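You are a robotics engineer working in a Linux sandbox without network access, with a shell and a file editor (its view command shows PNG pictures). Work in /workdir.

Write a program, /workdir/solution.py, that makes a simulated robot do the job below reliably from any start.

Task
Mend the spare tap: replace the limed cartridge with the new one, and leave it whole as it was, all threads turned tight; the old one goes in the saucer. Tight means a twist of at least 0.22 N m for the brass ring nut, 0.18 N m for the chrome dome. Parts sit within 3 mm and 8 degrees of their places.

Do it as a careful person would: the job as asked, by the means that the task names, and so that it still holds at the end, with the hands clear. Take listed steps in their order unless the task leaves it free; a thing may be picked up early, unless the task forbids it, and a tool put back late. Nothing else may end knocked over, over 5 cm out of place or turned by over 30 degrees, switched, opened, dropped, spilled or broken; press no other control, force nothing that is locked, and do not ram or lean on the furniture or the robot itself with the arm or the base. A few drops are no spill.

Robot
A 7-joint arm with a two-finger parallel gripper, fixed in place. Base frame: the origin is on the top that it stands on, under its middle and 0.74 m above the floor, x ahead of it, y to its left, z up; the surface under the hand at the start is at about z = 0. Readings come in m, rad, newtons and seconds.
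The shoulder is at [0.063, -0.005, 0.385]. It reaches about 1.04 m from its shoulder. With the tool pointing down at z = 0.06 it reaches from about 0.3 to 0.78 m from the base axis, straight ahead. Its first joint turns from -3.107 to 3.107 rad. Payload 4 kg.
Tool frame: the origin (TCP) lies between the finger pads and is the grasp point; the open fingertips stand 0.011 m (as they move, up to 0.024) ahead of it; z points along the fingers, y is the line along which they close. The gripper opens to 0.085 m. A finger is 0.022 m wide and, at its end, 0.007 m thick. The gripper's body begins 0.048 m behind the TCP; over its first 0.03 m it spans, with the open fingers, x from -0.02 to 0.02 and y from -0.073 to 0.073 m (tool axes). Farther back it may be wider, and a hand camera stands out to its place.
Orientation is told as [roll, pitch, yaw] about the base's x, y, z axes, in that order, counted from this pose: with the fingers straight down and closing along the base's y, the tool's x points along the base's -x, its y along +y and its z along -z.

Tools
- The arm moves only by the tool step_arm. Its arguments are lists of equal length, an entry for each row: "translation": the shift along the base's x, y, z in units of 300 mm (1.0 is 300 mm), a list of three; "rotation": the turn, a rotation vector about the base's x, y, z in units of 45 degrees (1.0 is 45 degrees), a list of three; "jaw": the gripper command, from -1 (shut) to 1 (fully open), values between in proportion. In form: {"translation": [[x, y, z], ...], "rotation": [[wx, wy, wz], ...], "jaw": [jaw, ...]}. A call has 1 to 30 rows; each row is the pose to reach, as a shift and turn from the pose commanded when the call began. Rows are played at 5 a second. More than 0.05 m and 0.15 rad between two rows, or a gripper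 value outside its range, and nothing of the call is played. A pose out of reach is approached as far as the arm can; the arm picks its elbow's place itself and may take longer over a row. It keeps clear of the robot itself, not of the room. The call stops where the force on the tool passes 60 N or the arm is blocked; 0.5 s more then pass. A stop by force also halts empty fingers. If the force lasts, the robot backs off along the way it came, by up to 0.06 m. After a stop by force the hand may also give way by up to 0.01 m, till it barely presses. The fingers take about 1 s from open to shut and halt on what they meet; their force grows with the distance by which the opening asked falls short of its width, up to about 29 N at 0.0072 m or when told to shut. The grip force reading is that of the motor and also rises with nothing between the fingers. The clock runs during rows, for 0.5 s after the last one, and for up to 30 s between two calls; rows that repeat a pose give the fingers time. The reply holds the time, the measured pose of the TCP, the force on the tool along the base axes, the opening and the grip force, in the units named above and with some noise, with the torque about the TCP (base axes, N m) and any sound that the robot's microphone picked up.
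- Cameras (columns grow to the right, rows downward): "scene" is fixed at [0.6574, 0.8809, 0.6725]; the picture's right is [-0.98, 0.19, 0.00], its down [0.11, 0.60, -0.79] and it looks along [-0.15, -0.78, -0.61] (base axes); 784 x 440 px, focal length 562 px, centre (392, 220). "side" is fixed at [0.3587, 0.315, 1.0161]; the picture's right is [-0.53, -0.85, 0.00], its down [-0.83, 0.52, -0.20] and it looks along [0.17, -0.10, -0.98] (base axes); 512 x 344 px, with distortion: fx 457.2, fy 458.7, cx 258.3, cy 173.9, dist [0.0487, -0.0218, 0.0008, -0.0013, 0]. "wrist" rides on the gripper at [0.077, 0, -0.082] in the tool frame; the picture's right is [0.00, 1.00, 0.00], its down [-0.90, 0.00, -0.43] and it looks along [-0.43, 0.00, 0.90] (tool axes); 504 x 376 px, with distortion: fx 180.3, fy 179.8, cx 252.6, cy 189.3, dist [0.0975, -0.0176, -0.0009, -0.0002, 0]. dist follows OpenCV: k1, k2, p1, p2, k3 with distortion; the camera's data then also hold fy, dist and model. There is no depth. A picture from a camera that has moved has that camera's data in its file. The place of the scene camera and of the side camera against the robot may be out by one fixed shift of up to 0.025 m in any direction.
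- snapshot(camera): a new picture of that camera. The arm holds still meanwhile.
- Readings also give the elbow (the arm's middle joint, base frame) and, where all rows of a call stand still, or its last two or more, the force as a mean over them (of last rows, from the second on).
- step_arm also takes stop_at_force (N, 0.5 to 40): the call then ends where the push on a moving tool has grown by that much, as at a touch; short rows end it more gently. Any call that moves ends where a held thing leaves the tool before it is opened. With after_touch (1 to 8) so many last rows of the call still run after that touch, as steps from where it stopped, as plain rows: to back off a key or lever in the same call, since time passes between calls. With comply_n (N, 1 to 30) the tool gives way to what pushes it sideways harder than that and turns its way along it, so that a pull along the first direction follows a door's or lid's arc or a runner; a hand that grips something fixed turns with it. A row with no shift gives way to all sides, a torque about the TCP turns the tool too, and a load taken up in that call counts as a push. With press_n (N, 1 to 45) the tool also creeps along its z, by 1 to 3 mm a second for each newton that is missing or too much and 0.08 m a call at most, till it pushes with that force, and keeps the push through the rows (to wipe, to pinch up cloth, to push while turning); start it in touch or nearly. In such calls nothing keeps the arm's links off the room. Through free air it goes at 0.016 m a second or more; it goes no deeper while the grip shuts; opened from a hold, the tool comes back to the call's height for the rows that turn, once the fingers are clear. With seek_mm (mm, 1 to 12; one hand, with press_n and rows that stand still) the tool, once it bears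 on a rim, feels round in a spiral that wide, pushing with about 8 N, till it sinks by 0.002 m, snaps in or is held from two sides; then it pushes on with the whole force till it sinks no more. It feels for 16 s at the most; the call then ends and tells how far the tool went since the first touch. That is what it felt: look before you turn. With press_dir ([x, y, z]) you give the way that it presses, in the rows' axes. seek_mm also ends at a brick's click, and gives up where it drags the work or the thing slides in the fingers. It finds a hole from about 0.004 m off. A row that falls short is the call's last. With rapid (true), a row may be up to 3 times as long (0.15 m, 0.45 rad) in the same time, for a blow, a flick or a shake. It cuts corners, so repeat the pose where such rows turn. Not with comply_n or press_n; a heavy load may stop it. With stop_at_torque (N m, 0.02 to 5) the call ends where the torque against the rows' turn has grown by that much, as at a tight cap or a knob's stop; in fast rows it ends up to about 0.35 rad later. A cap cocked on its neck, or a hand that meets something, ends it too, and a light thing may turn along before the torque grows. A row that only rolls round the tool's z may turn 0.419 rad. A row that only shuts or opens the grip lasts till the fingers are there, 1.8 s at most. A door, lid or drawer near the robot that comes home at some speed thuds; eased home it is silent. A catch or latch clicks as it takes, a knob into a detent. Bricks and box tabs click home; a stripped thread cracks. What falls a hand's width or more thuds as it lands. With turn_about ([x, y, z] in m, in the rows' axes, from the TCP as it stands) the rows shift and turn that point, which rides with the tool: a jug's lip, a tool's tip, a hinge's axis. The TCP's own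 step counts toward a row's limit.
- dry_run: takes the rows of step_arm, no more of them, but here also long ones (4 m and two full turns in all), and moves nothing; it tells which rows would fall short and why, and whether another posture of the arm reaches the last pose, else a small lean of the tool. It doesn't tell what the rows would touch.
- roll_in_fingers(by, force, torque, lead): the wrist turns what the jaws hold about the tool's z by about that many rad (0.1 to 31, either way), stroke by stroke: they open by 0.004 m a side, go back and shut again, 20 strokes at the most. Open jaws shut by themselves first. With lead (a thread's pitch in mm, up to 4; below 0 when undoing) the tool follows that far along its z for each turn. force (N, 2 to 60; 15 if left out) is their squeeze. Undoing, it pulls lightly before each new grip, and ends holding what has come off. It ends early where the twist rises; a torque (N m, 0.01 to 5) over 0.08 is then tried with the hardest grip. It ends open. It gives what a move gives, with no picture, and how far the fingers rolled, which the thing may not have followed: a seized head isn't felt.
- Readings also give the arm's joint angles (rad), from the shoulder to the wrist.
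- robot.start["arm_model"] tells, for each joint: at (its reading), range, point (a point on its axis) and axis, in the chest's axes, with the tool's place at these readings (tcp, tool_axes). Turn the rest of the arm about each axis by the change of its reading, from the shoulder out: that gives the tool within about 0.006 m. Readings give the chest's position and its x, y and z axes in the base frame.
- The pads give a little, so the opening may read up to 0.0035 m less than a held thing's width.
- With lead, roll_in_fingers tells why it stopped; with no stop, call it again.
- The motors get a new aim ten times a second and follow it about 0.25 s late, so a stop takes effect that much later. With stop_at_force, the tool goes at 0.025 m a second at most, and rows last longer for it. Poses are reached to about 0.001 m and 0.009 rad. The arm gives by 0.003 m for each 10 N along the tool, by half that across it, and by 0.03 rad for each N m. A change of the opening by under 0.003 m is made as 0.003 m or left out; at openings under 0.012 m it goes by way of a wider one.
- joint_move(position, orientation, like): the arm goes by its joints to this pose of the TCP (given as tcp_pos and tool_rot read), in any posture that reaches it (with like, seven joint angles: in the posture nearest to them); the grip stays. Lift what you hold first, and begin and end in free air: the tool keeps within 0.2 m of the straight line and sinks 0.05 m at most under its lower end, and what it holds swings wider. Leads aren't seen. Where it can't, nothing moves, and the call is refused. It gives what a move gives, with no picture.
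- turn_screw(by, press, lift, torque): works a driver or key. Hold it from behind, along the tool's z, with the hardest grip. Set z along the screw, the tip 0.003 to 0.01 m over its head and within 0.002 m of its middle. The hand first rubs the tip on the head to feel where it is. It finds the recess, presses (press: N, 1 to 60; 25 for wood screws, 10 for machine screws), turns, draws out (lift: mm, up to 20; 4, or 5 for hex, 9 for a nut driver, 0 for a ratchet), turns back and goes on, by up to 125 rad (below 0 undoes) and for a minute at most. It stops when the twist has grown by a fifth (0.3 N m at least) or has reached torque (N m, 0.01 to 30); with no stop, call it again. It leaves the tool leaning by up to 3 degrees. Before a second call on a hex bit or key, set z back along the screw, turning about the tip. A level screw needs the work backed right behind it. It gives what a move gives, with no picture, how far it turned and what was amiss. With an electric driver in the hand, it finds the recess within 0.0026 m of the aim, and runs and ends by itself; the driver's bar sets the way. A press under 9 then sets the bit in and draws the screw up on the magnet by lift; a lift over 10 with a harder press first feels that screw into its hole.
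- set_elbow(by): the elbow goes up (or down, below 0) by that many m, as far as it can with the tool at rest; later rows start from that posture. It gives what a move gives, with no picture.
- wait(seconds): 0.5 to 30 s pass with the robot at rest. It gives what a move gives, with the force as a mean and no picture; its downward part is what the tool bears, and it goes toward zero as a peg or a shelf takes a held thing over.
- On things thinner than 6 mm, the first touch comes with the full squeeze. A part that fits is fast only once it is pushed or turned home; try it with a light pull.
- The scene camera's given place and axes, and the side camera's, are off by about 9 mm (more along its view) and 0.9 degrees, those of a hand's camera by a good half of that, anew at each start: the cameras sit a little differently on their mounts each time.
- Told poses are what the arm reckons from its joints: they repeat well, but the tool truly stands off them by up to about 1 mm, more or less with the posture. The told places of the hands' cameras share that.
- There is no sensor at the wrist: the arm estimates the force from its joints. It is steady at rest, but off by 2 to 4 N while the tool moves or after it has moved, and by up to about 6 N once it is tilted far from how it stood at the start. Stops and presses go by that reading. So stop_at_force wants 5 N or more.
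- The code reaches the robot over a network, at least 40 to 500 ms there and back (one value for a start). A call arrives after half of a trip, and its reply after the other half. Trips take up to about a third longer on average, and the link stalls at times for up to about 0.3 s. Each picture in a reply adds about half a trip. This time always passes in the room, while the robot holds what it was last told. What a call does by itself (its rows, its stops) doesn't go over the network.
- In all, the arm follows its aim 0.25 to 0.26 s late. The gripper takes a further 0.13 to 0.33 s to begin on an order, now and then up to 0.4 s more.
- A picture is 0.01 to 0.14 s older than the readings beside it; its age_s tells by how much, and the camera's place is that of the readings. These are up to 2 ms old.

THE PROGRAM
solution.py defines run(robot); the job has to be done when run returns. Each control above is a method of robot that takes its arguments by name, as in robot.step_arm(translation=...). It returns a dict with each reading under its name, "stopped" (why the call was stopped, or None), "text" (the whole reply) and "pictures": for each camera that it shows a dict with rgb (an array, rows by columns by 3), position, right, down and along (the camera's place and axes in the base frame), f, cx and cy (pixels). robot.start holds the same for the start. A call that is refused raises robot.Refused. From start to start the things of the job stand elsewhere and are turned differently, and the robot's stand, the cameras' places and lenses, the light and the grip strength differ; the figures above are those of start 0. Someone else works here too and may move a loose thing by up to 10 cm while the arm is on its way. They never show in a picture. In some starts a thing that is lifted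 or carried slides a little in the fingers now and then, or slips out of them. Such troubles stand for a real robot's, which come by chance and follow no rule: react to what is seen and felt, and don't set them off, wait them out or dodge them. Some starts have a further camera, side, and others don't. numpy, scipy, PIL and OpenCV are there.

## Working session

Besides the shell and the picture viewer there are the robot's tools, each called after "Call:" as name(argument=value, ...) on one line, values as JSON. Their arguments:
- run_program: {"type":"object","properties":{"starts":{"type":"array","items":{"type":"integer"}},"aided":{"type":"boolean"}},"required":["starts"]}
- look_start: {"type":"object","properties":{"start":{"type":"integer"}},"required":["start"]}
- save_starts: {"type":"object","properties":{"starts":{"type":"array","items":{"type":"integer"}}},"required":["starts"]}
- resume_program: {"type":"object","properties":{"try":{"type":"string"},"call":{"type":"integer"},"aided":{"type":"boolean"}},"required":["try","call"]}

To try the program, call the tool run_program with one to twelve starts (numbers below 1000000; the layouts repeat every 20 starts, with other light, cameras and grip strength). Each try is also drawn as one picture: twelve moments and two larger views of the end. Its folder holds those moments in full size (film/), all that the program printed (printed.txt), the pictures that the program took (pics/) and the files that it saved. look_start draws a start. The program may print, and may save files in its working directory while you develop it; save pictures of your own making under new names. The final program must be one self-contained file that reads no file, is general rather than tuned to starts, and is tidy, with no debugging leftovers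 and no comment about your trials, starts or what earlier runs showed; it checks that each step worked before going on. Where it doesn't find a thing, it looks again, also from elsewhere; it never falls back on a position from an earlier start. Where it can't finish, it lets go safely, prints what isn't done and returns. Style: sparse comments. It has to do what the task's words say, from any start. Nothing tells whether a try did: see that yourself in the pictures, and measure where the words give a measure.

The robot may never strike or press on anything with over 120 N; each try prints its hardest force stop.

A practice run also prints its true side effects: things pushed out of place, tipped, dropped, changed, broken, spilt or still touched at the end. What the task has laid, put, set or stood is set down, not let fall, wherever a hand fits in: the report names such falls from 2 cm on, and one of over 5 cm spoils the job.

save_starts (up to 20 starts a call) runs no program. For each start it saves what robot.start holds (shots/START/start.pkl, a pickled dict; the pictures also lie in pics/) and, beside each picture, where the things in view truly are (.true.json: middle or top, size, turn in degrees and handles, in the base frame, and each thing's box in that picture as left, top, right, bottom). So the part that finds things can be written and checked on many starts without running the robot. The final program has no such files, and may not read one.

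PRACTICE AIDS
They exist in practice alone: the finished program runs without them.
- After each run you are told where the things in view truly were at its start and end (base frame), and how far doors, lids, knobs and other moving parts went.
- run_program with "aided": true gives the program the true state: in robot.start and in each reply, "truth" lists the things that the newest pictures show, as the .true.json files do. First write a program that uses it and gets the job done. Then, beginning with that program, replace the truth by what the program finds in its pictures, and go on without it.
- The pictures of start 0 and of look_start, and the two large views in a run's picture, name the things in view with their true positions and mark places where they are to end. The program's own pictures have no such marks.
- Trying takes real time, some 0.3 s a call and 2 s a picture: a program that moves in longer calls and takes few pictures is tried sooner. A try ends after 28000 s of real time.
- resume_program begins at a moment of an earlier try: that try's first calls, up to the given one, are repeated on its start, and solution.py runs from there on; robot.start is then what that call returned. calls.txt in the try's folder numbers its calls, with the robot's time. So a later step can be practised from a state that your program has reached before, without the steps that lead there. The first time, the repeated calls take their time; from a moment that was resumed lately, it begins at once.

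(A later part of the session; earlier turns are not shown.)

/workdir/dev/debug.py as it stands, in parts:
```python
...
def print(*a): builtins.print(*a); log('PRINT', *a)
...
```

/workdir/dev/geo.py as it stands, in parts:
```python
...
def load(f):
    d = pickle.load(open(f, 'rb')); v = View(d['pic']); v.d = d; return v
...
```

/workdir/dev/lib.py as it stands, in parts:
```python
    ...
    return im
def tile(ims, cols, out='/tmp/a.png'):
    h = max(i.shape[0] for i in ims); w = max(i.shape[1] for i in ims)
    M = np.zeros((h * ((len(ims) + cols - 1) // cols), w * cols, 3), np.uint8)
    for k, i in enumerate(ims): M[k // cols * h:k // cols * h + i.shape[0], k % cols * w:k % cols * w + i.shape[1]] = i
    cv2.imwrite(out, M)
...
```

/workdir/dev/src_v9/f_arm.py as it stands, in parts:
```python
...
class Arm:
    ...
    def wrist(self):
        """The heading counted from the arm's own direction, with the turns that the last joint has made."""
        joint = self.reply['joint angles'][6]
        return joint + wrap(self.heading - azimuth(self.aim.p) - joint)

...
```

```bash
cd /workdir; cat dev/src/g_bench.py
```

```text
TAP_POSTS = np.array([[0, .03, .19], [.05, .015, .135], [.075, .015, .135], [.1, .015, .135], [.125, .015, .135],
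                      [.15, .018, .135]])
HANDLE = np.array([[.04, 0., .021], [.062, 0., .024], [.084, 0., .027]])
TALLEST = .28


def past_corner(a, b):
    """Signed distance from a square corner, given those from its two sides."""
    return np.hypot(a.clip(0), b.clip(0)) + np.maximum(a, b).clip(None, 0)


class Bench:
    """What stands where: the tap, the saucer, the parts, and the bare wood round them."""
    CELL = .005
    HALF = .65

    def __init__(self, views, tap, saucer, parts):
        self.tap, self.saucer, self.parts = tap, saucer, parts
        self.middle, self.shunned = tap.p, []
        plans = [view.plan(self.middle, self.HALF, self.CELL) for view in views]
        points = plans[0][1]
        warm = np.nan_to_num([mean_over(warmth(log), np.ones((3, 3))) for log, _ in plans], nan=-1.).max(0)
        wood = warm > .6 * np.median(warm[abs(norm(points - tap.p) - .2) < .06].clip(.2))
        wood |= self.beside_board(points) < .03
        for centre, radius, _ in self.posts():
            wood |= norm(points - centre) < radius + .025
        wood = cv2.morphologyEx(wood.astype(np.uint8), cv2.MORPH_CLOSE, np.ones((3, 3), np.uint8))
        self.bare = cv2.distanceTransform(wood, cv2.DIST_L2, 5) * self.CELL

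    def part_posts(self, without=None):
        """The parts that stand or lie about, as upright cylinders: (middle, radius, height)."""
        posts = []
        for part in self.parts:
            if part.pose and part is not without:
                top = part.pose(part.shape.points)[:, 2].max()
                posts += [(flat(part.pose(up(z))), part.radius, top) for z in (.01, part.height - .01)]
                posts += [(flat(part.pose(point)), .012, top) for point in HANDLE if part.has_handle]
        return posts

    def tap_posts(self):
        return [(self.tap([x, 0, 0]), radius, height) for x, radius, height in TAP_POSTS]

    def posts(self, without=None):
        rim = [(p, .012, .022) for p in self.saucer(.053 * way(np.arange(16) * PI / 8))]
        return self.tap_posts() + self.part_posts(without) + [(self.saucer.p, .05, .005)] + rim

    def beside_board(self, points):
        beyond = abs(self.tap.local(points)[..., :2] - [BOARD_AHEAD, 0.]) - [BOARD_END, BOARD_SIDE]
        return past_corner(beyond[..., 0], beyond[..., 1])

    def bare_at(self, points):
        cells = np.round((points - self.middle + self.HALF)[..., :2] / self.CELL).astype(int)
        cells = cells.clip(0, len(self.bare) - 1)
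        return self.bare[cells[..., 0], cells[..., 1]]

    def room(self, points, without=None):
        """How far each point is from the nearest thing; whatever isn't wood counts as a tall wall."""
        things = [(self.bare_at(points), TALLEST), (self.beside_board(points), BOARD_TOP)]
        things += [(norm((points - p)[..., :2]) - radius, height) for p, radius, height in self.posts(without)]
        return np.min([past_corner(beside, points[..., 2] - height) for beside, height in things], 0)

    def admits(self, shape, pose):
        """Whether a thing can lie so: on the wood or the board, and not inside the board or the tap."""
        points, middle = pose(shape.points), pose(shape.middle)
        sunk = -past_corner(self.beside_board(points), points[:, 2] - BOARD_TOP).min()
        overhang = self.beside_board(middle) * (points[:, 2].min() > .04)
        x, y, z = self.tap.local(points).T
        in_tap = np.hypot(x, y).min() < .022 or np.mean((x > 0) & (x < .16) & (abs(y) < .012) & (z > .085)) > .1
        return max(sunk, overhang) < .005 and not in_tap and np.mean(self.bare_at(points) > 0) > .8

    def leeways(self, grip, without=None):
        """The room round each ball of the hand, and for the arm; far below zero out of reach."""
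        (middles, radii), spare = grip.balls(), grip.spare_reach()
        return np.r_[self.room(middles, without) - radii, .4 * spare - (spare < 0)]

    def ease(self, grip, without=None):
        """Higher for a grip that leaves the hand more room and turns the wrist less."""
        wrist = abs(wrap(grip.heading - azimuth(grip.p)))
        room = self.leeways(grip, without).clip(None, .03)
        return (room.mean() + room.min() + 3 * min(room.min(), 0) - .002 * wrist
                - .05 * (wrist + abs(grip.lean) + abs(grip.bank) > 2.8))

    def parking(self, part, grips, handle):
        """A free place near the tap and a turn that suit these grips and this way of the handle."""
        level = grips[0].lean > 1
        points = self.tap.p + lattice(steps(.4, .01), steps(.4, .01), [0.])
        score = self.room(points, part).clip(None, .095) - .05 * norm(points - self.tap.p)
        score -= .1 * (abs(azimuth(points)) - PI / 2).clip(0) + .03 * sum(norm(points - p) < .06 for p in self.shunned)
        score[abs(norm((points - SHOULDER)[..., :2]) - .49 - .21 * level) > .15 - .04 * level] = np.nan
        options = []
        for merit, p in peaks(score, points, .025, 30):
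            for turn in azimuth(p) + steps(.4 if level else 2.4, .4):
                merit_here = merit + sum(self.ease(grip.moved(p, turn), part) for grip in grips)
                if part.has_handle:
                    merit_here += min(self.room(Pose(p, turn + handle)(HANDLE * [1, 0, 0]), part).min(), .07)
                options.append((merit_here, p, turn))
        _, p, turn = best(options)
        if self.room(p, part) < .04:
            raise Trouble(f'there is no room for the {part.name}')
        return p, turn
```

Call:
run_program(starts=[1000,1001,1002,1003,1004,1005,1006,1007,1008,1009])

```text
start 1000: the program ran to its end; ended at 1328 s after 483 calls; force stops 0; side effects: none; picture: runs/048_start1000/film.png
truly, at the start (base frame, m): spare tap body middle [0.511, 0.238, 0.067], turned -106.0 degrees; new cartridge middle [0.401, 0.024, 0.033], turned -150.0 degrees; chrome dome middle [0.498, 0.193, 0.137], turned -106.0 degrees; chrome lever middle [0.508, 0.228, 0.173], turned -106.0 degrees; scrap top [0.772, 0.331, 0.005], turned -108.0 degrees
truly, at the end (base frame, m): spare tap body middle [0.511, 0.239, 0.067], turned -106.0 degrees; new cartridge middle [0.498, 0.193, 0.139], turned -106.0 degrees; chrome dome middle [0.498, 0.194, 0.137], turned -123.0 degrees; chrome lever middle [0.508, 0.229, 0.173], turned -106.0 degrees; limed cartridge middle [0.774, 0.33, 0.038], turned -65.0 degrees; scrap top [0.772, 0.331, 0.005], turned -108.0 degrees; saucer middle [0.772, 0.331, 0.011], turned -108.0 degrees
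fit the nut: the fingers did not find the nut
Done.

start 1001: the program ran to its end; ended at 1384 s after 542 calls; force stops 0; side effects: none; picture: runs/048_start1001/film.png
truly, at the start (base frame, m): spare tap body middle [0.468, -0.118, 0.067], turned 149.0 degrees; new cartridge middle [0.21, -0.195, 0.033], turned 170.0 degrees; chrome dome middle [0.428, -0.094, 0.137], turned 149.0 degrees; chrome lever middle [0.459, -0.113, 0.173], turned 149.0 degrees; scrap top [0.738, -0.199, 0.005], turned 170.0 degrees
truly, at the end (base frame, m): spare tap body middle [0.468, -0.118, 0.067], turned 149.0 degrees; new cartridge middle [0.427, -0.093, 0.139], turned 149.0 degrees; chrome dome middle [0.428, -0.094, 0.137], turned 44.0 degrees; chrome lever middle [0.459, -0.113, 0.173], turned 149.0 degrees; limed cartridge middle [0.738, -0.197, 0.038], turned 74.0 degrees; scrap top [0.738, -0.199, 0.005], turned 170.0 degrees; saucer middle [0.738, -0.199, 0.011], turned 170.0 degrees
put the old cartridge in the saucer: the move was stopped (left the tool)
Done.

start 1002: the program ran to its end; ended at 1103 s after 474 calls; force stops 0; side effects: none; picture: runs/048_start1002/film.png
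truly, at the start (base frame, m): spare tap body middle [0.61, 0.098, 0.067], turned -137.0 degrees; new cartridge middle [0.432, 0.038, 0.033], turned -129.0 degrees; chrome dome middle [0.576, 0.066, 0.137], turned -137.0 degrees; chrome lever middle [0.602, 0.091, 0.173], turned -137.0 degrees; scrap top [0.809, 0.334, 0.005], turned -114.0 degrees; spare tap leaflet middle [0.634, -0.165, 0.133], turned -134.0 degrees
truly, at the end (base frame, m): spare tap body middle [0.61, 0.098, 0.067], turned -137.0 degrees; new cartridge middle [0.574, 0.065, 0.139], turned -137.0 degrees; chrome dome middle [0.576, 0.066, 0.137], turned -115.0 degrees; chrome lever middle [0.602, 0.091, 0.173], turned -137.0 degrees; limed cartridge middle [0.807, 0.333, 0.038], turned -156.0 degrees; scrap top [0.809, 0.334, 0.005], turned -114.0 degrees; saucer middle [0.809, 0.334, 0.011], turned -114.0 degrees
fit the lever: the fingers did not find the lever
Done.

start 1003: the program ran to its end; ended at 979 s after 429 calls; force stops 0; side effects: none; picture: runs/048_start1003/film.png
truly, at the start (base frame, m): spare tap body middle [0.554, 0.108, 0.067], turned -104.0 degrees; new cartridge middle [0.358, -0.034, 0.033], turned -140.0 degrees; chrome dome middle [0.543, 0.063, 0.137], turned -104.0 degrees; chrome lever middle [0.551, 0.098, 0.173], turned -104.0 degrees; scrap top [0.737, 0.27, 0.005], turned -133.0 degrees; spare tap leaflet middle [0.561, -0.225, 0.133], turned -136.0 degrees
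truly, at the end (base frame, m): spare tap body middle [0.554, 0.108, 0.067], turned -104.0 degrees; new cartridge middle [0.543, 0.061, 0.139], turned -104.0 degrees; chrome dome middle [0.543, 0.063, 0.137], turned -54.0 degrees; chrome lever middle [0.551, 0.098, 0.173], turned -104.0 degrees; limed cartridge middle [0.736, 0.27, 0.038], turned -68.0 degrees; scrap top [0.737, 0.27, 0.005], turned -133.0 degrees; saucer middle [0.737, 0.27, 0.011], turned -133.0 degrees
Done.

start 1004: the program ran to its end; ended at 1190 s after 464 calls; force stops 0; side effects: none; picture: runs/048_start1004/film.png
truly, at the start (base frame, m): spare tap body middle [0.526, 0.313, 0.067], turned -101.0 degrees; new cartridge middle [0.356, 0.178, 0.033], turned -155.0 degrees; chrome dome middle [0.517, 0.267, 0.137], turned -101.0 degrees; chrome lever middle [0.524, 0.303, 0.173], turned -101.0 degrees; scrap top [0.719, 0.452, 0.005], turned -137.0 degrees; spare tap leaflet middle [0.635, 0.051, 0.133], turned -132.0 degrees
truly, at the end (base frame, m): spare tap body middle [0.526, 0.313, 0.067], turned -101.0 degrees; new cartridge middle [0.517, 0.265, 0.139], turned -100.0 degrees; chrome dome middle [0.517, 0.267, 0.137], turned 172.0 degrees; chrome lever middle [0.524, 0.302, 0.173], turned -101.0 degrees; limed cartridge middle [0.721, 0.452, 0.038], turned -56.0 degrees; scrap top [0.719, 0.452, 0.005], turned -137.0 degrees; saucer middle [0.719, 0.452, 0.011], turned -137.0 degrees; spare tap leaflet middle [0.635, 0.051, 0.133], turned -132.0 degrees
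Done.

start 1005: the program ran to its end; ended at 979 s after 440 calls; force stops 0; side effects: none; picture: runs/048_start1005/film.png
truly, at the start (base frame, m): spare tap body middle [0.05, 0.497, 0.067], turned -113.0 degrees; new cartridge middle [0.131, 0.251, 0.033], turned -73.0 degrees; chrome dome middle [0.032, 0.454, 0.137], turned -113.0 degrees; chrome lever middle [0.046, 0.488, 0.173], turned -113.0 degrees; scrap top [0.139, 0.793, 0.005], turned -55.0 degrees; spare tap leaflet middle [0.334, 0.27, 0.133], turned -93.0 degrees
truly, at the end (base frame, m): spare tap body middle [0.05, 0.497, 0.067], turned -113.0 degrees; new cartridge middle [0.031, 0.453, 0.139], turned -114.0 degrees; chrome dome middle [0.032, 0.454, 0.137], turned -46.0 degrees; chrome lever middle [0.046, 0.488, 0.173], turned -113.0 degrees; limed cartridge middle [0.139, 0.796, 0.038], turned -95.0 degrees; scrap top [0.139, 0.793, 0.005], turned -55.0 degrees; saucer middle [0.139, 0.793, 0.011], turned -55.0 degrees
Done.

start 1006: the program ran to its end; ended at 1492 s after 549 calls; force stops 0; side effects: none; picture: runs/048_start1006/film.png
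truly, at the start (base frame, m): spare tap body middle [0.539, 0.192, 0.067], turned -124.0 degrees; new cartridge middle [0.365, 0.114, 0.033], turned -148.0 degrees; chrome dome middle [0.513, 0.153, 0.137], turned -124.0 degrees; chrome lever middle [0.533, 0.183, 0.173], turned -124.0 degrees; scrap top [0.693, 0.41, 0.005], turned -141.0 degrees; spare tap leaflet middle [0.618, -0.041, 0.133], turned -134.0 degrees
truly, at the end (base frame, m): spare tap body middle [0.539, 0.192, 0.067], turned -124.0 degrees; new cartridge middle [0.512, 0.152, 0.139], turned -124.0 degrees; chrome dome middle [0.513, 0.153, 0.137], turned -94.0 degrees; chrome lever middle [0.533, 0.183, 0.173], turned -124.0 degrees; limed cartridge middle [0.694, 0.41, 0.038], turned -147.0 degrees; scrap top [0.693, 0.41, 0.005], turned -141.0 degrees; saucer middle [0.693, 0.41, 0.011], turned -141.0 degrees
fit the lever: the move was stopped (left the tool)
fit the lever: the move was stopped (left the tool)
Done.

start 1007: the program ran to its end; ended at 984 s after 422 calls; force stops 0; side effects: none; picture: runs/048_start1007/film.png
truly, at the start (base frame, m): spare tap body middle [0.494, 0.279, 0.067], turned -122.0 degrees; new cartridge middle [0.389, 0.064, 0.033], turned -137.0 degrees; chrome dome middle [0.47, 0.239, 0.137], turned -122.0 degrees; chrome lever middle [0.489, 0.27, 0.173], turned -122.0 degrees; scrap top [0.774, 0.368, 0.005], turned -159.0 degrees; spare tap leaflet middle [0.569, -0.067, 0.133], turned -129.0 degrees
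truly, at the end (base frame, m): spare tap body middle [0.494, 0.279, 0.067], turned -122.0 degrees; new cartridge middle [0.469, 0.238, 0.139], turned -122.0 degrees; chrome dome middle [0.469, 0.239, 0.137], turned -97.0 degrees; chrome lever middle [0.488, 0.27, 0.173], turned -121.0 degrees; limed cartridge middle [0.772, 0.365, 0.038], turned -153.0 degrees; scrap top [0.774, 0.368, 0.005], turned -159.0 degrees; saucer middle [0.774, 0.368, 0.011], turned -159.0 degrees; spare tap leaflet middle [0.569, -0.067, 0.133], turned -129.0 degrees
Done.

start 1008: the program ran to its end; ended at 1634 s after 654 calls; force stops 0; side effects: none; picture: runs/048_start1008/film.png
truly, at the start (base frame, m): spare tap body middle [0.536, 0.298, 0.067], turned -171.0 degrees; new cartridge middle [0.432, 0.084, 0.033], turned -134.0 degrees; chrome dome middle [0.49, 0.291, 0.137], turned -171.0 degrees; chrome lever middle [0.526, 0.296, 0.173], turned -171.0 degrees; scrap top [0.818, 0.402, 0.005], turned -160.0 degrees
truly, at the end (base frame, m): spare tap body middle [0.528, 0.287, 0.067], turned -162.0 degrees; new cartridge middle [0.482, 0.272, 0.139], turned -161.0 degrees; chrome dome middle [0.483, 0.272, 0.137], turned -77.0 degrees; chrome lever middle [0.518, 0.284, 0.173], turned -160.0 degrees; limed cartridge middle [0.819, 0.401, 0.038], turned -63.0 degrees; scrap top [0.818, 0.402, 0.005], turned -160.0 degrees; saucer middle [0.818, 0.402, 0.011], turned -160.0 degrees; spare tap leaflet middle [0.713, 0.024, 0.133], turned -126.0 degrees
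put the old cartridge in the saucer: the move was stopped (left the tool)
fit the lever: the move was stopped (left the tool)
Done.

start 1009: the program ran to its end; ended at 906 s after 412 calls; force stops 0; side effects: none; picture: runs/048_start1009/film.png
truly, at the start (base frame, m): spare tap body middle [0.524, 0.342, 0.067], turned -157.0 degrees; new cartridge middle [0.393, 0.127, 0.033], turned -119.0 degrees; chrome dome middle [0.481, 0.324, 0.137], turned -157.0 degrees; chrome lever middle [0.515, 0.338, 0.173], turned -157.0 degrees; scrap top [0.748, 0.484, 0.005], turned -130.0 degrees; spare tap leaflet middle [0.583, -0.008, 0.133], turned -130.0 degrees
truly, at the end (base frame, m): spare tap body middle [0.524, 0.342, 0.067], turned -157.0 degrees; new cartridge middle [0.479, 0.323, 0.139], turned -158.0 degrees; chrome dome middle [0.481, 0.324, 0.137], turned -77.0 degrees; chrome lever middle [0.514, 0.338, 0.173], turned -157.0 degrees; limed cartridge middle [0.748, 0.481, 0.038], turned -145.0 degrees; scrap top [0.748, 0.484, 0.005], turned -130.0 degrees; saucer middle [0.748, 0.484, 0.011], turned -130.0 degrees
Done.
```

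```bash
cd /workdir/runs/048_start1008; ls; ls film; ls pics | wc -l; cat printed.txt; head -5 calls.txt; grep -c . calls.txt; grep -n -i "left the tool\|thud\|crack\|blocked" calls.txt | cut -c1-250
```

```text
calls.txt
film
film.png
pics
printed.txt
solution.py
00_0s.png
01_46s.png
02_101s.png
03_148s.png
04_207s.png
05_320s.png
06_446s.png
07_766s.png
08_935s.png
09_1147s.png
10_1426s.png
11_1634s.png
194
put the old cartridge in the saucer: the move was stopped (left the tool)
fit the lever: the move was stopped (left the tool)
Done.
1 2.0 s step_arm
2 5.0 s step_arm
3 7.8 s step_arm
4 8.9 s joint_move
5 9.9 s step_arm
654
```

View /workdir/runs/048_start1008/film.png

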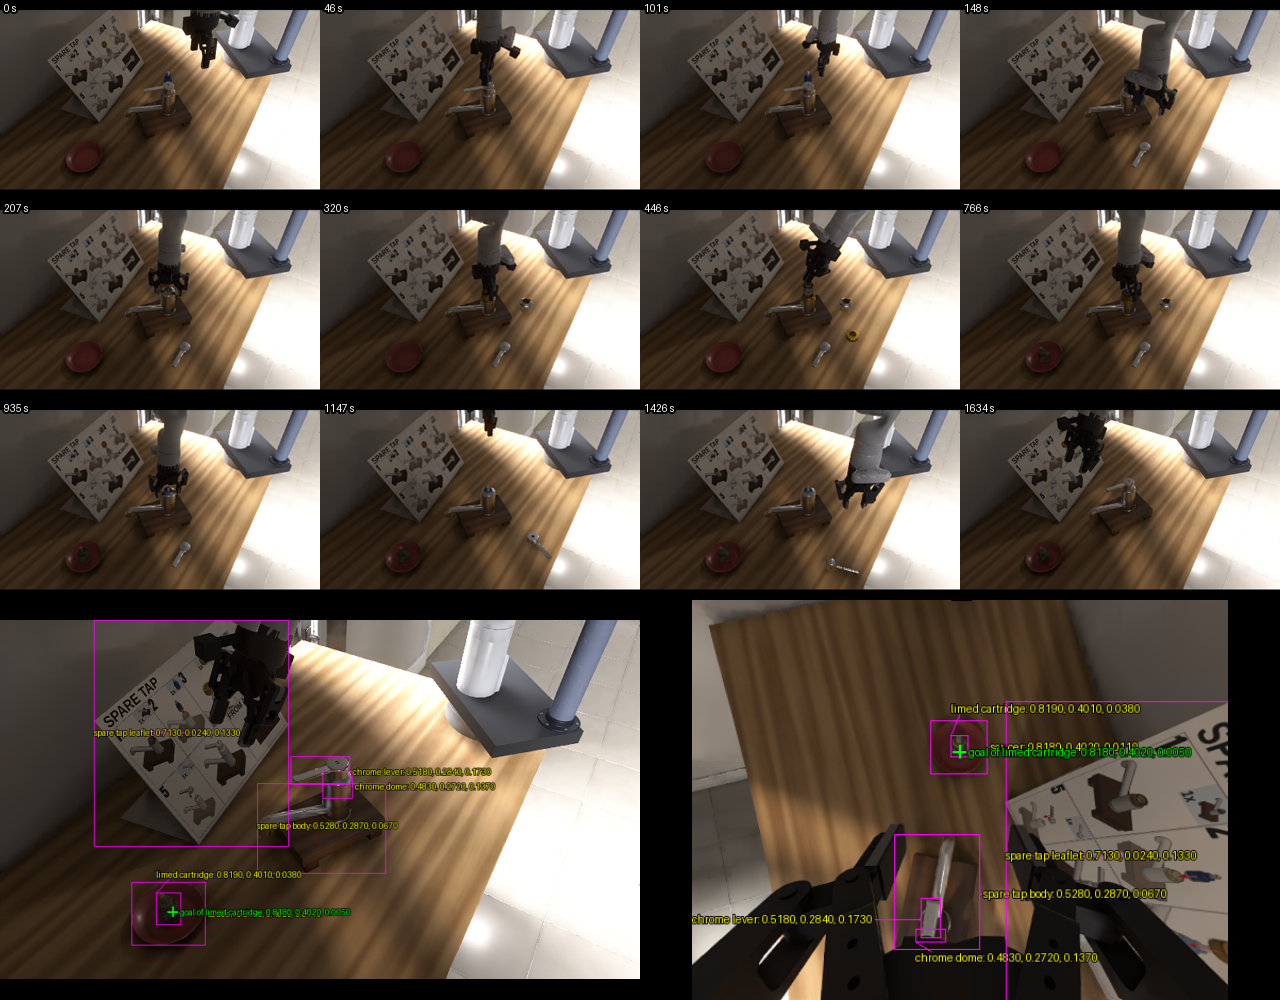

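```bash
cd /workdir/runs/048_start1008; python3 - <<'EOF'
import glob,cv2,numpy as np
fs=sorted(glob.glob('film/*.png')); t=[]
for f in fs:
    im=cv2.imread(f); h,w=im.shape[:2]
    c=im[int(.38*h):int(.78*h),int(.36*w):int(.64*w)]
    c=np.clip(255*(c/255.)**.6,0,255).astype(np.uint8); c=cv2.resize(c,(400,320),interpolation=cv2.INTER_CUBIC)
    cv2.putText(c,f[5:-4],(3,14),0,.5,(0,255,255),1)
    for x in (100,200,300): cv2.line(c,(x,0),(x,320),(0,255,0),1)
    for y in (160,240): cv2.line(c,(0,y),(400,y),(0,255,0),1)
    t.append(c)
cv2.imwrite('/tmp/a.png',np.vstack([np.hstack(t[i:i+4]) for i in (0,4,8)]))
EOF
ls pics | head -20; cat pics/$(ls pics | grep json | head -1) | head -c 600
```

```text
000_scene.json
000_scene.png
000_side.json
000_side.png
000_wrist.json
000_wrist.png
007_wrist.json
007_wrist.png
010_wrist.json
010_wrist.png
014_wrist.json
014_wrist.png
017_wrist.json
017_wrist.png
021_wrist.json
021_wrist.png
024_wrist.json
024_wrist.png
029_wrist.json
029_wrist.png
{"position": [0.672, 0.9057, 0.7788], "right": [-0.9723, 0.2339, 0.0], "down": [0.1687, 0.7012, -0.6927], "along": [-0.162, -0.6735, -0.7212], "f": 596.4, "cx": 392.0, "cy": 220.0, "age_s": 0.06}
```

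View /tmp/a.png

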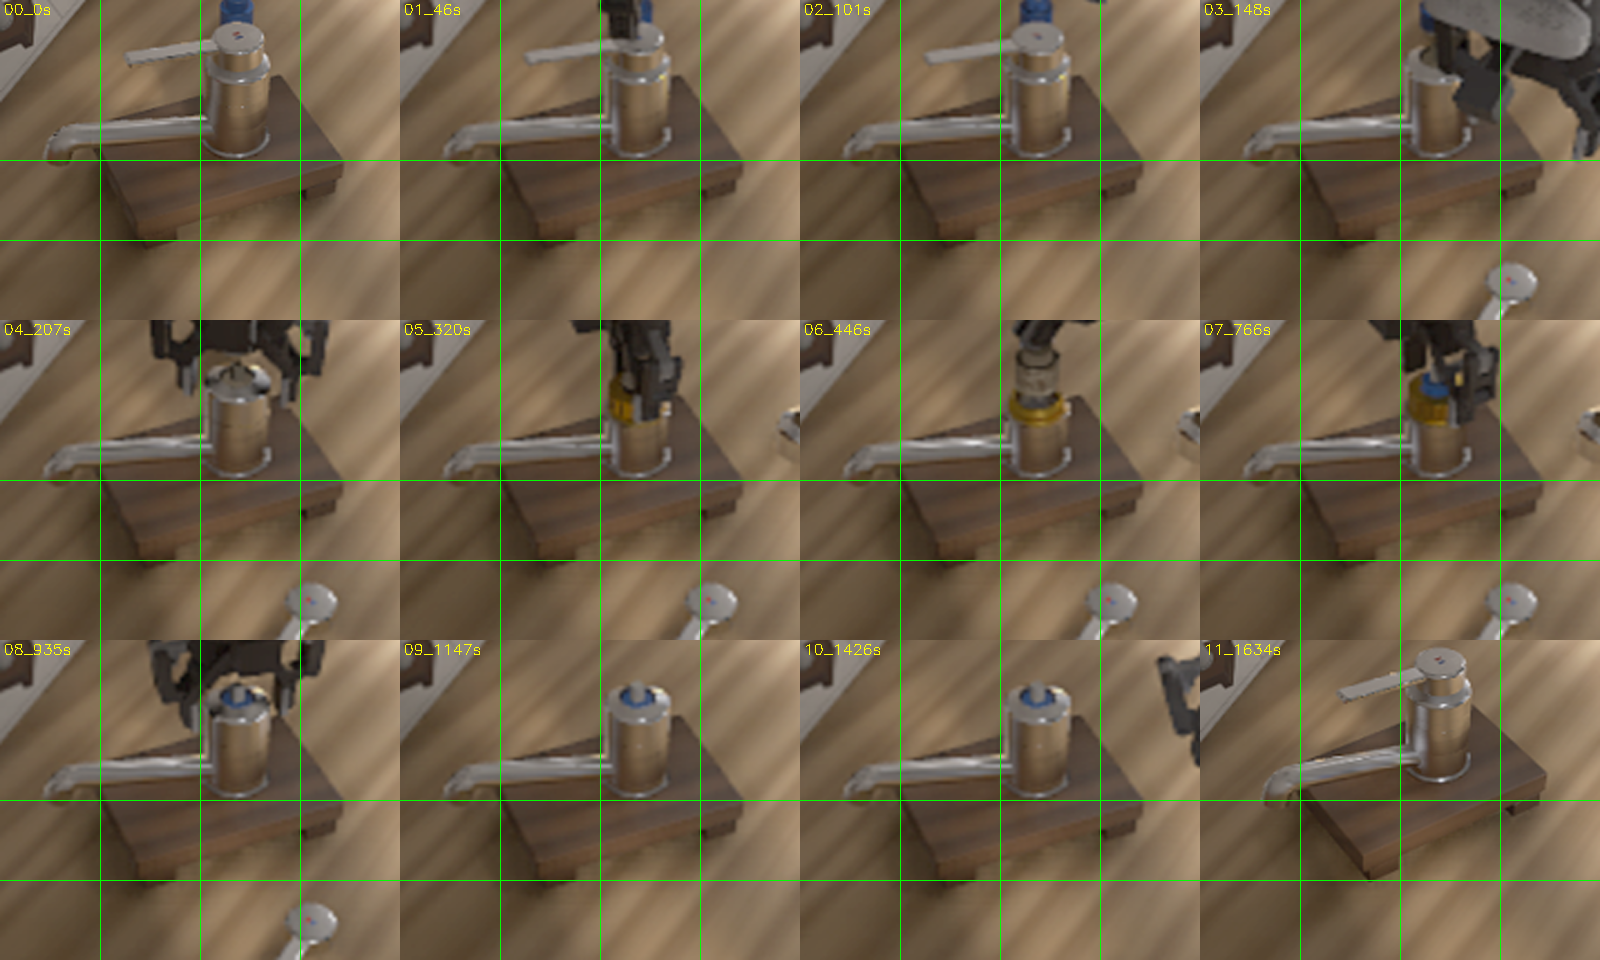

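```bash
cd /workdir/runs/048_start1008; awk '$2>1380' calls.txt | tr '\n' ';' | sed 's/ s step_arm//g'; python3 - <<'EOF'
import glob,cv2,numpy as np,json
fs=[f for f in sorted(glob.glob('pics/*wrist.png')) if int(f[5:8])>=530]; t=[]
for f in fs:
    im=cv2.imread(f); j=json.load(open(f[:-3]+'json'))
    im=np.clip(255*(im/255.)**.7,0,255).astype(np.uint8)
    cv2.putText(im,f[5:8]+str(np.round(j['position'],2)),(3,14),0,.5,(0,255,255),1); t.append(cv2.resize(im,(400,298)))
while len(t)%4: t.append(0*t[0])
cv2.imwrite('/tmp/a.png',np.vstack([np.hstack(t[i:i+4]) for i in range(0,len(t),4)]))
print(len(fs))
EOF
```

```text
559 1382.8;560 1389.5;561 1389.7 s snapshot;562 1391.4;563 1393.2;564 1399.8;565 1400.0 s snapshot;566 1426.2;567 1429.9;568 1430.9;569 1431.9;570 1440.2;571 1442.0;572 1442.9;573 1445.9;574 1448.1 s set_elbow;575 1449.2;576 1450.8;577 1453.8;578 1455.0;579 1457.6;580 1458.8;581 1460.2;582 1464.5 s joint_move;583 1467.9;584 1474.5;585 1474.7 s snapshot;586 1476.3;587 1480.1;588 1486.8;589 1486.9 s snapshot;590 1488.5;591 1490.7;592 1497.3;593 1497.4 s snapshot;594 1522.4;595 1524.3;596 1531.8;597 1531.9 s snapshot;598 1533.9;599 1537.1;600 1537.3 s snapshot;601 1538.5;602 1538.6 s snapshot;603 1540.5;604 1541.9;605 1543.1 s joint_move;606 1544.1;607 1544.2 s snapshot;608 1548.5;609 1548.6 s snapshot;610 1555.2 s joint_move;611 1559.4;612 1559.5 s snapshot;613 1566.0;614 1566.1 s snapshot;615 1567.9;616 1568.0 s snapshot;617 1571.4;618 1578.8;619 1578.8 s snapshot;620 1581.1;621 1582.8;622 1590.5;623 1592.8;624 1593.8;625 1594.8;626 1596.8;627 1599.2;628 1601.2;629 1605.5;630 1605.6 s snapshot;631 1606.7;632 1607.8;633 1610.4;634 1611.4;635 1611.5 s snapshot;636 1613.6;637 1614.5;638 1615.5;639 1617.8;640 1619.3;641 1620.3;642 1621.9;643 1623.1;644 1624.9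;645 1625.9;646 1627.1;647 1627.2 s snapshot;648 1628.3;649 1629.3;650 1629.4 s snapshot;651 1630.5;652 1632.7;653 1632.8 s snapshot;654 1634.3;29
```

View /tmp/a.png

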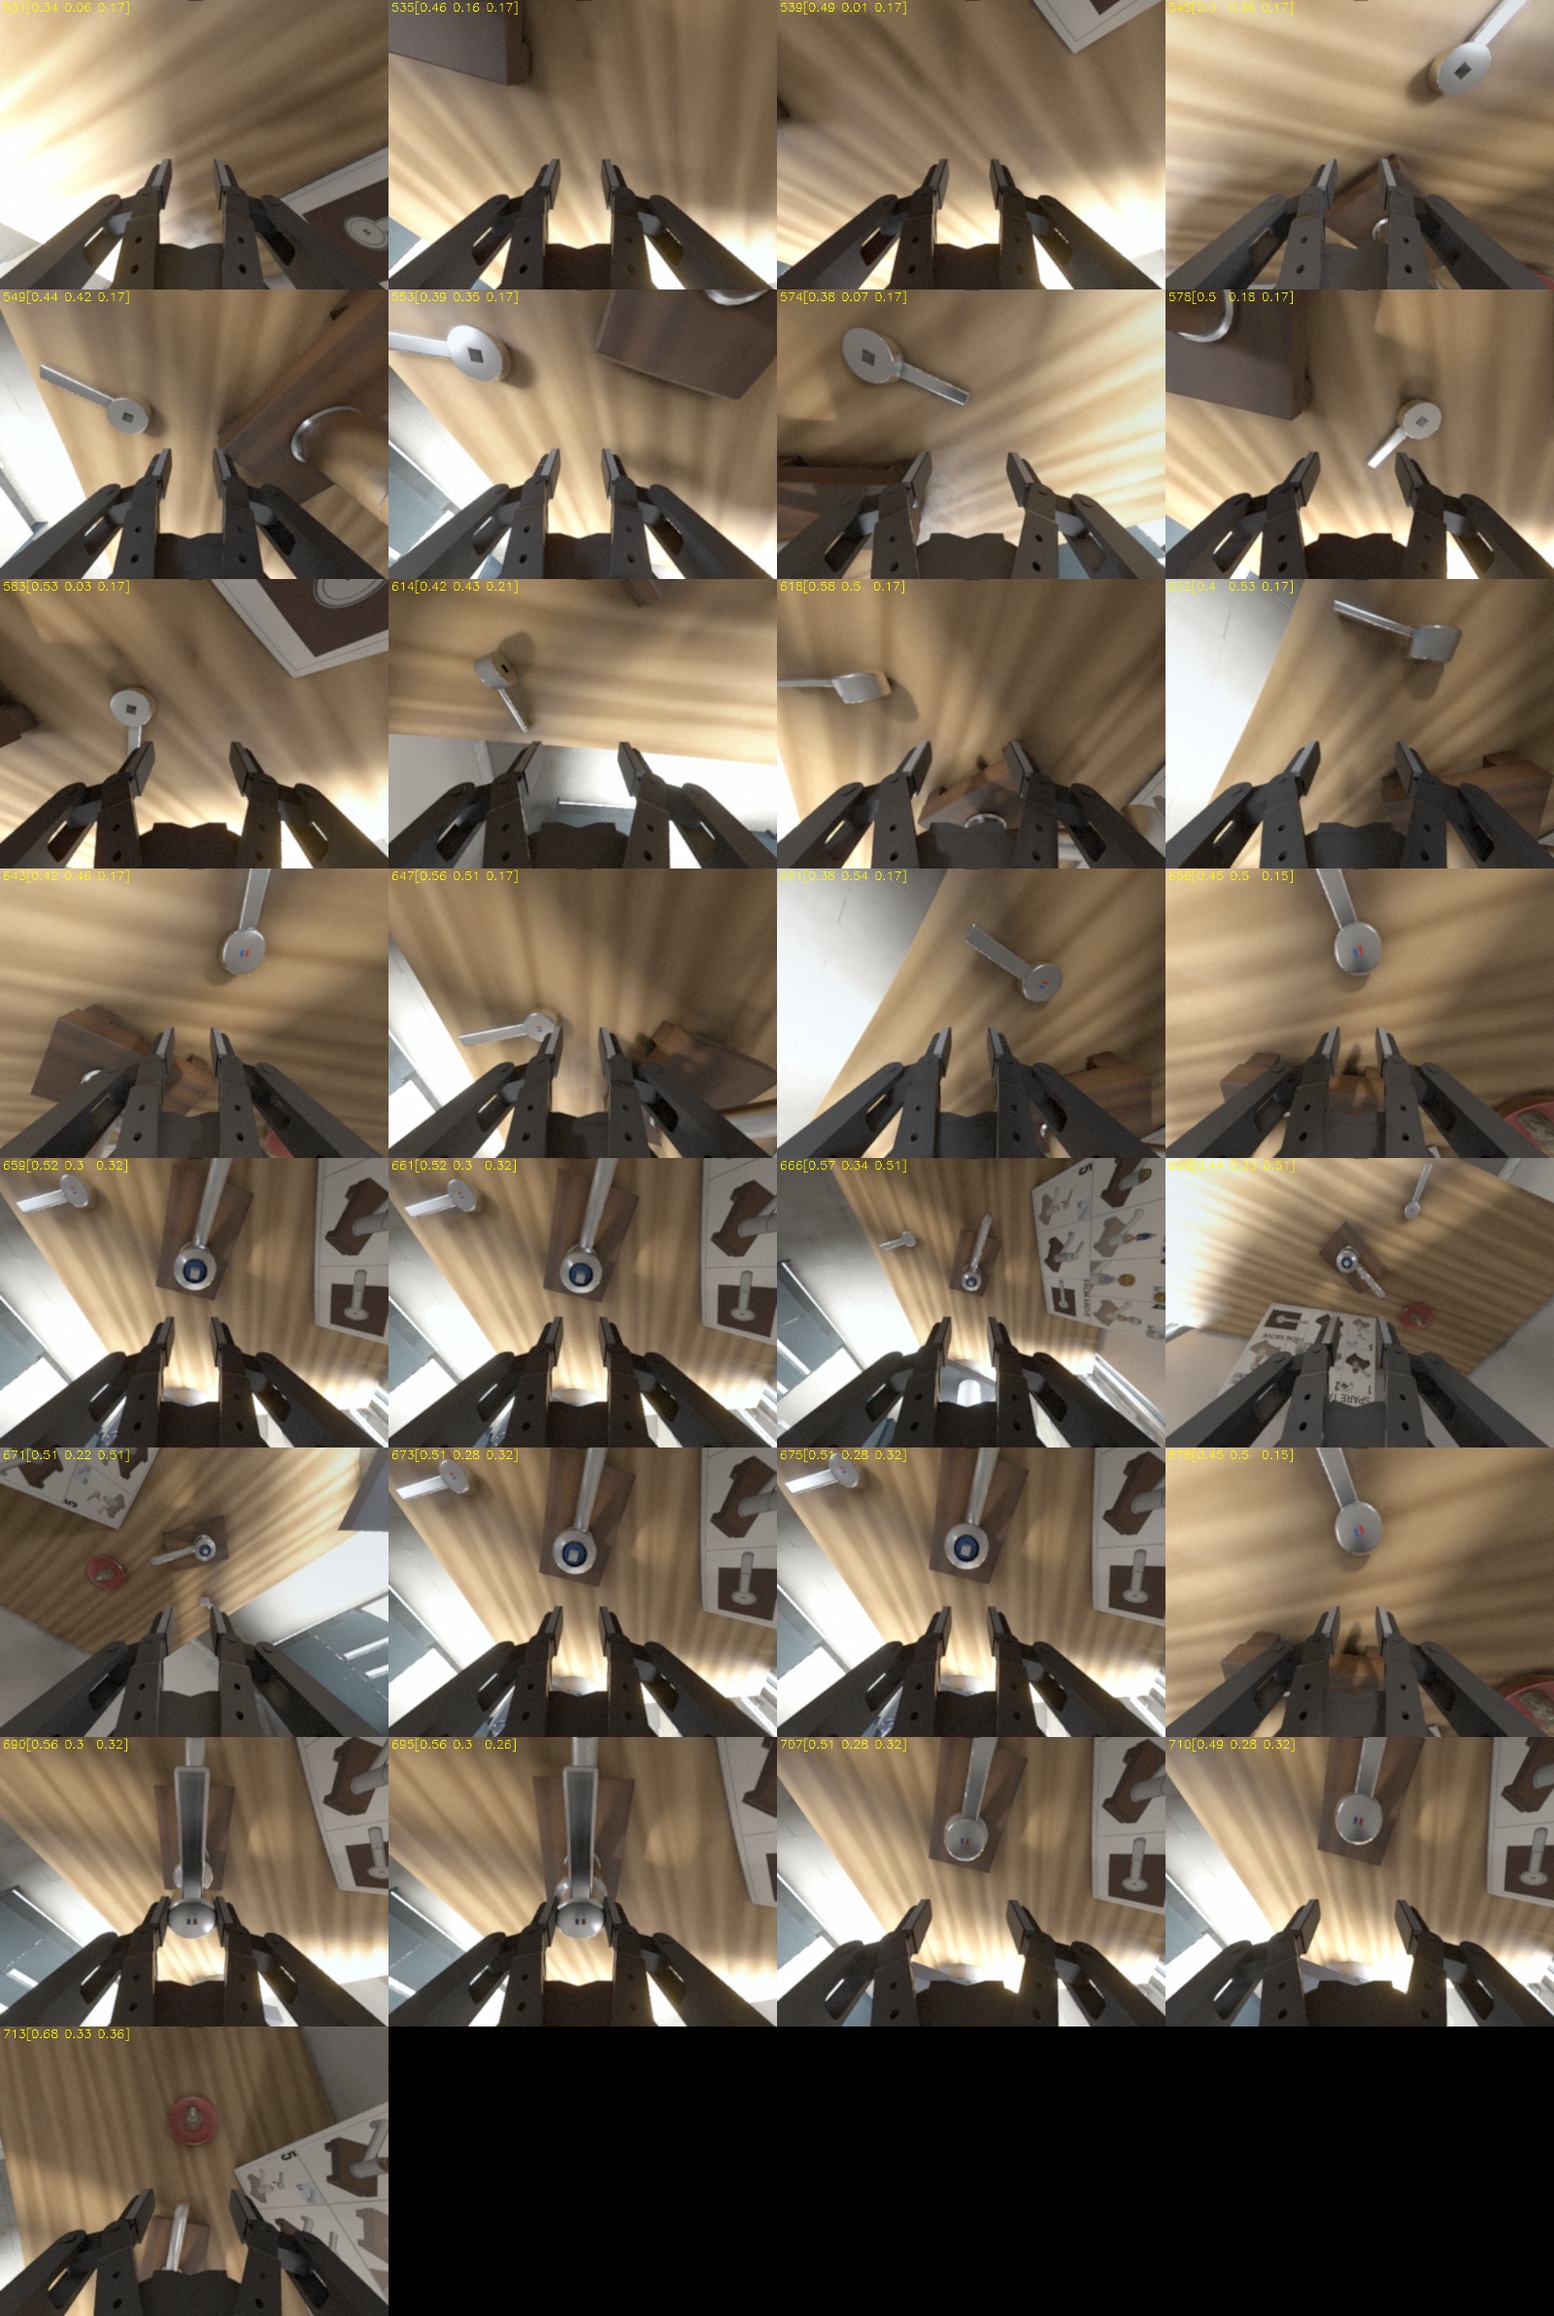

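```bash
cd /workdir; cp solution.py dev/final_v9.py; md5sum solution.py; cat > solution.py <<'EOF'
def run(robot):
    s = robot.start
    print({k: s.get(k) for k in ('time', 'tcp_pos', 'tool_rot', 'contact_force', 'elbow', 'joint angles', 'stopped')})
    print(s['text'][-300:])
    o = robot.snapshot(camera='scene')
    for t in o.get('truth') or []:
        if t['name'] in ('spare tap body', 'chrome lever'): print(t['name'], t.get('centre'), t.get('yaw'), t.get('tilt'))
EOF
```

```text
3e21d39109e2558563e5786ee2bc094a  solution.py
```

Call:
resume_program(try="048_start1008", call=575, aided=true)

```text
start 1008: the program ran to its end; ended at 1449 s after 1 calls; force stops 0; side effects: tp lever is still touched; picture: runs/049_start1008/film.png
truly, at the start (base frame, m): spare tap body middle [0.536, 0.298, 0.067], turned -171.0 degrees; new cartridge middle [0.432, 0.084, 0.033], turned -134.0 degrees; chrome dome middle [0.49, 0.291, 0.137], turned -171.0 degrees; chrome lever middle [0.526, 0.296, 0.173], turned -171.0 degrees; scrap top [0.818, 0.402, 0.005], turned -160.0 degrees
truly, at the end (base frame, m): spare tap body middle [0.536, 0.298, 0.067], turned -171.0 degrees; new cartridge middle [0.489, 0.291, 0.139], turned -171.0 degrees; chrome dome middle [0.49, 0.291, 0.137], turned -87.0 degrees; chrome lever middle [0.432, 0.521, 0.023], turned -24.0 degrees; limed cartridge middle [0.819, 0.401, 0.038], turned -63.0 degrees; scrap top [0.818, 0.402, 0.005], turned -160.0 degrees; saucer middle [0.818, 0.402, 0.011], turned -160.0 degrees
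{'time': 1449.2, 'tcp_pos': [0.4585, 0.4847, 0.0394], 'tool_rot': [-0.873, 0.001, 2.826], 'contact_force': [2.5, -0.7, -1.4], 'elbow': [0.433, 0.1372, 0.5237], 'joint angles': [0.368, 1.239, -0.431, 1.873, 0.4, -0.599, -1.105], 'stopped': None}
.39]
finger_gap: 0.0244
gripper_force: 30.6
joint angles: [0.368, 1.239, -0.431, 1.873, 0.4, -0.599, -1.105]
elbow: [0.433, 0.1372, 0.5237]
joints allow a turn about the tool's z of: [4.189, -6.283]
chest position: [0.0, 0.0001, 0.3848]
chest axes: [[1.0, 0.0, 0.0], [0.0, 1.0, 0.0], [0.0, 0.0, 1.0]]
spare tap body [0.536, 0.298, 0.067] -171.0 0
chrome lever [0.432, 0.521, 0.023] -24.0 40
```

Call:
resume_program(try="048_start1008", call=576, aided=true)

```text
start 1008: the program ran to its end; ended at 1451 s after 1 calls; force stops 0; side effects: tp lever is still touched; picture: runs/050_start1008/film.png
truly, at the start (base frame, m): spare tap body middle [0.536, 0.298, 0.067], turned -171.0 degrees; new cartridge middle [0.432, 0.084, 0.033], turned -134.0 degrees; chrome dome middle [0.49, 0.291, 0.137], turned -171.0 degrees; chrome lever middle [0.526, 0.296, 0.173], turned -171.0 degrees; scrap top [0.818, 0.402, 0.005], turned -160.0 degrees
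truly, at the end (base frame, m): spare tap body middle [0.536, 0.298, 0.067], turned -171.0 degrees; new cartridge middle [0.489, 0.291, 0.139], turned -171.0 degrees; brass ring nut middle [0.49, 0.291, 0.133], turned 134.0 degrees; chrome dome middle [0.49, 0.291, 0.137], turned -87.0 degrees; chrome lever middle [0.428, 0.521, 0.014], turned -24.0 degrees; limed cartridge middle [0.819, 0.401, 0.038], turned -63.0 degrees; scrap top [0.818, 0.402, 0.005], turned -160.0 degrees; saucer middle [0.818, 0.402, 0.011], turned -160.0 degrees
{'time': 1450.8, 'tcp_pos': [0.4584, 0.4846, 0.0393], 'tool_rot': [-0.873, 0.001, 2.826], 'contact_force': [2.5, -1.0, -0.9], 'elbow': [0.433, 0.1369, 0.5241], 'joint angles': [0.368, 1.239, -0.431, 1.873, 0.4, -0.599, -1.105], 'stopped': None}
 0.4]
finger_gap: 0.0329
gripper_force: 0.8
joint angles: [0.368, 1.239, -0.431, 1.873, 0.4, -0.599, -1.105]
elbow: [0.433, 0.1369, 0.5241]
joints allow a turn about the tool's z of: [4.189, -6.283]
chest position: [0.0, 0.0001, 0.3848]
chest axes: [[1.0, 0.0, 0.0], [0.0, 1.0, 0.0], [0.0, 0.0, 1.0]]
spare tap body [0.536, 0.298, 0.067] -171.0 0
chrome lever [0.428, 0.521, 0.014] -24.0 37
```

Call:
resume_program(try="048_start1008", call=578, aided=true)

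```text
start 1008: the program ran to its end; ended at 1455 s after 1 calls; force stops 0; side effects: none; picture: runs/051_start1008/film.png
truly, at the start (base frame, m): spare tap body middle [0.536, 0.298, 0.067], turned -171.0 degrees; new cartridge middle [0.432, 0.084, 0.033], turned -134.0 degrees; chrome dome middle [0.49, 0.291, 0.137], turned -171.0 degrees; chrome lever middle [0.526, 0.296, 0.173], turned -171.0 degrees; scrap top [0.818, 0.402, 0.005], turned -160.0 degrees
truly, at the end (base frame, m): spare tap body middle [0.528, 0.287, 0.067], turned -162.0 degrees; new cartridge middle [0.482, 0.272, 0.139], turned -161.0 degrees; brass ring nut middle [0.483, 0.272, 0.133], turned 144.0 degrees; chrome dome middle [0.483, 0.272, 0.137], turned -77.0 degrees; chrome lever middle [0.427, 0.512, 0.016], turned -39.0 degrees; limed cartridge middle [0.819, 0.401, 0.038], turned -63.0 degrees; scrap top [0.818, 0.402, 0.005], turned -160.0 degrees; saucer middle [0.818, 0.402, 0.011], turned -160.0 degrees
{'time': 1455.0, 'tcp_pos': [0.4458, 0.4465, 0.1073], 'tool_rot': [-0.873, 0.001, 2.826], 'contact_force': [1.0, -0.4, -1.1], 'elbow': [0.413, 0.0982, 0.5917], 'joint angles': [0.286, 1.061, -0.461, 2.044, 0.414, -0.581, -1.131], 'stopped': None}
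25]
finger_gap: 0.0329
gripper_force: 0.1
joint angles: [0.286, 1.061, -0.461, 2.044, 0.414, -0.581, -1.131]
elbow: [0.413, 0.0982, 0.5917]
joints allow a turn about the tool's z of: [4.189, -6.283]
chest position: [0.0, 0.0001, 0.3848]
chest axes: [[1.0, 0.0, 0.0], [0.0, 1.0, 0.0], [0.0, 0.0, 1.0]]
spare tap body [0.528, 0.287, 0.067] -162.0 0
chrome lever [0.427, 0.512, 0.016] -39.0 0
```

Call:
resume_program(try="048_start1008", call=582, aided=true)

```text
start 1008: the program ran to its end; ended at 1465 s after 1 calls; force stops 0; side effects: none; picture: runs/052_start1008/film.png
truly, at the start (base frame, m): spare tap body middle [0.536, 0.298, 0.067], turned -171.0 degrees; new cartridge middle [0.432, 0.084, 0.033], turned -134.0 degrees; chrome dome middle [0.49, 0.291, 0.137], turned -171.0 degrees; chrome lever middle [0.526, 0.296, 0.173], turned -171.0 degrees; scrap top [0.818, 0.402, 0.005], turned -160.0 degrees
truly, at the end (base frame, m): spare tap body middle [0.528, 0.287, 0.067], turned -162.0 degrees; new cartridge middle [0.482, 0.272, 0.139], turned -161.0 degrees; brass ring nut middle [0.483, 0.272, 0.133], turned 144.0 degrees; chrome dome middle [0.483, 0.272, 0.137], turned -77.0 degrees; chrome lever middle [0.427, 0.512, 0.016], turned -39.0 degrees; limed cartridge middle [0.819, 0.401, 0.038], turned -63.0 degrees; scrap top [0.818, 0.402, 0.005], turned -160.0 degrees
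{'time': 1464.5, 'tcp_pos': [0.427, 0.4259, 0.3296], 'tool_rot': [0.002, 0.0, -2.276], 'contact_force': [1.0, 0.0, 1.9], 'elbow': [0.233, 0.1912, 0.7167], 'joint angles': [0.853, 0.66, -0.009, 1.162, 0.007, 1.319, 0.003], 'stopped': None}
2.276]
contact_force: [1.0, 0.0, 1.9]
torque: [-0.07, 0.26, 0.09]
finger_gap: 0.0329
gripper_force: 0.1
joint angles: [0.853, 0.66, -0.009, 1.162, 0.007, 1.319, 0.003]
elbow: [0.233, 0.1912, 0.7167]
chest position: [0.0, 0.0001, 0.3848]
chest axes: [[1.0, 0.0, 0.0], [0.0, 1.0, 0.0], [0.0, 0.0, 1.0]]
spare tap body [0.528, 0.287, 0.067] -162.0 0
chrome lever [0.427, 0.512, 0.016] -39.0 0
```

Call:
resume_program(try="048_start1008", call=577, aided=true)

```text
start 1008: the program ran to its end; ended at 1454 s after 1 calls; force stops 0; side effects: tp dome is still touched; picture: runs/053_start1008/film.png
truly, at the start (base frame, m): spare tap body middle [0.536, 0.298, 0.067], turned -171.0 degrees; new cartridge middle [0.432, 0.084, 0.033], turned -134.0 degrees; chrome dome middle [0.49, 0.291, 0.137], turned -171.0 degrees; chrome lever middle [0.526, 0.296, 0.173], turned -171.0 degrees; scrap top [0.818, 0.402, 0.005], turned -160.0 degrees
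truly, at the end (base frame, m): spare tap body middle [0.528, 0.287, 0.067], turned -162.0 degrees; new cartridge middle [0.482, 0.273, 0.139], turned -161.0 degrees; brass ring nut middle [0.484, 0.273, 0.133], turned 143.0 degrees; chrome dome middle [0.484, 0.273, 0.137], turned -77.0 degrees; chrome lever middle [0.427, 0.512, 0.016], turned -39.0 degrees; limed cartridge middle [0.819, 0.401, 0.038], turned -63.0 degrees; scrap top [0.818, 0.402, 0.005], turned -160.0 degrees; saucer middle [0.818, 0.402, 0.011], turned -160.0 degrees
{'time': 1453.8, 'tcp_pos': [0.4425, 0.4506, 0.0459], 'tool_rot': [-0.876, 0.003, 2.817], 'contact_force': [-3.2, 8.3, -3.7], 'elbow': [0.436, 0.1192, 0.5317], 'joint angles': [0.323, 1.22, -0.419, 1.995, 0.403, -0.691, -1.068], 'stopped': None}
p: 0.0329
gripper_force: 0.1
joint angles: [0.323, 1.22, -0.419, 1.995, 0.403, -0.691, -1.068]
elbow: [0.436, 0.1192, 0.5317]
joints allow a turn about the tool's z of: [4.189, -6.283]
chest position: [0.0, 0.0001, 0.3848]
chest axes: [[1.0, 0.0, -0.0001], [0.0, 1.0, -0.0001], [0.0001, 0.0001, 1.0]]
spare tap body [0.528, 0.287, 0.067] -162.0 0
chrome lever [0.427, 0.512, 0.016] -39.0 0
```

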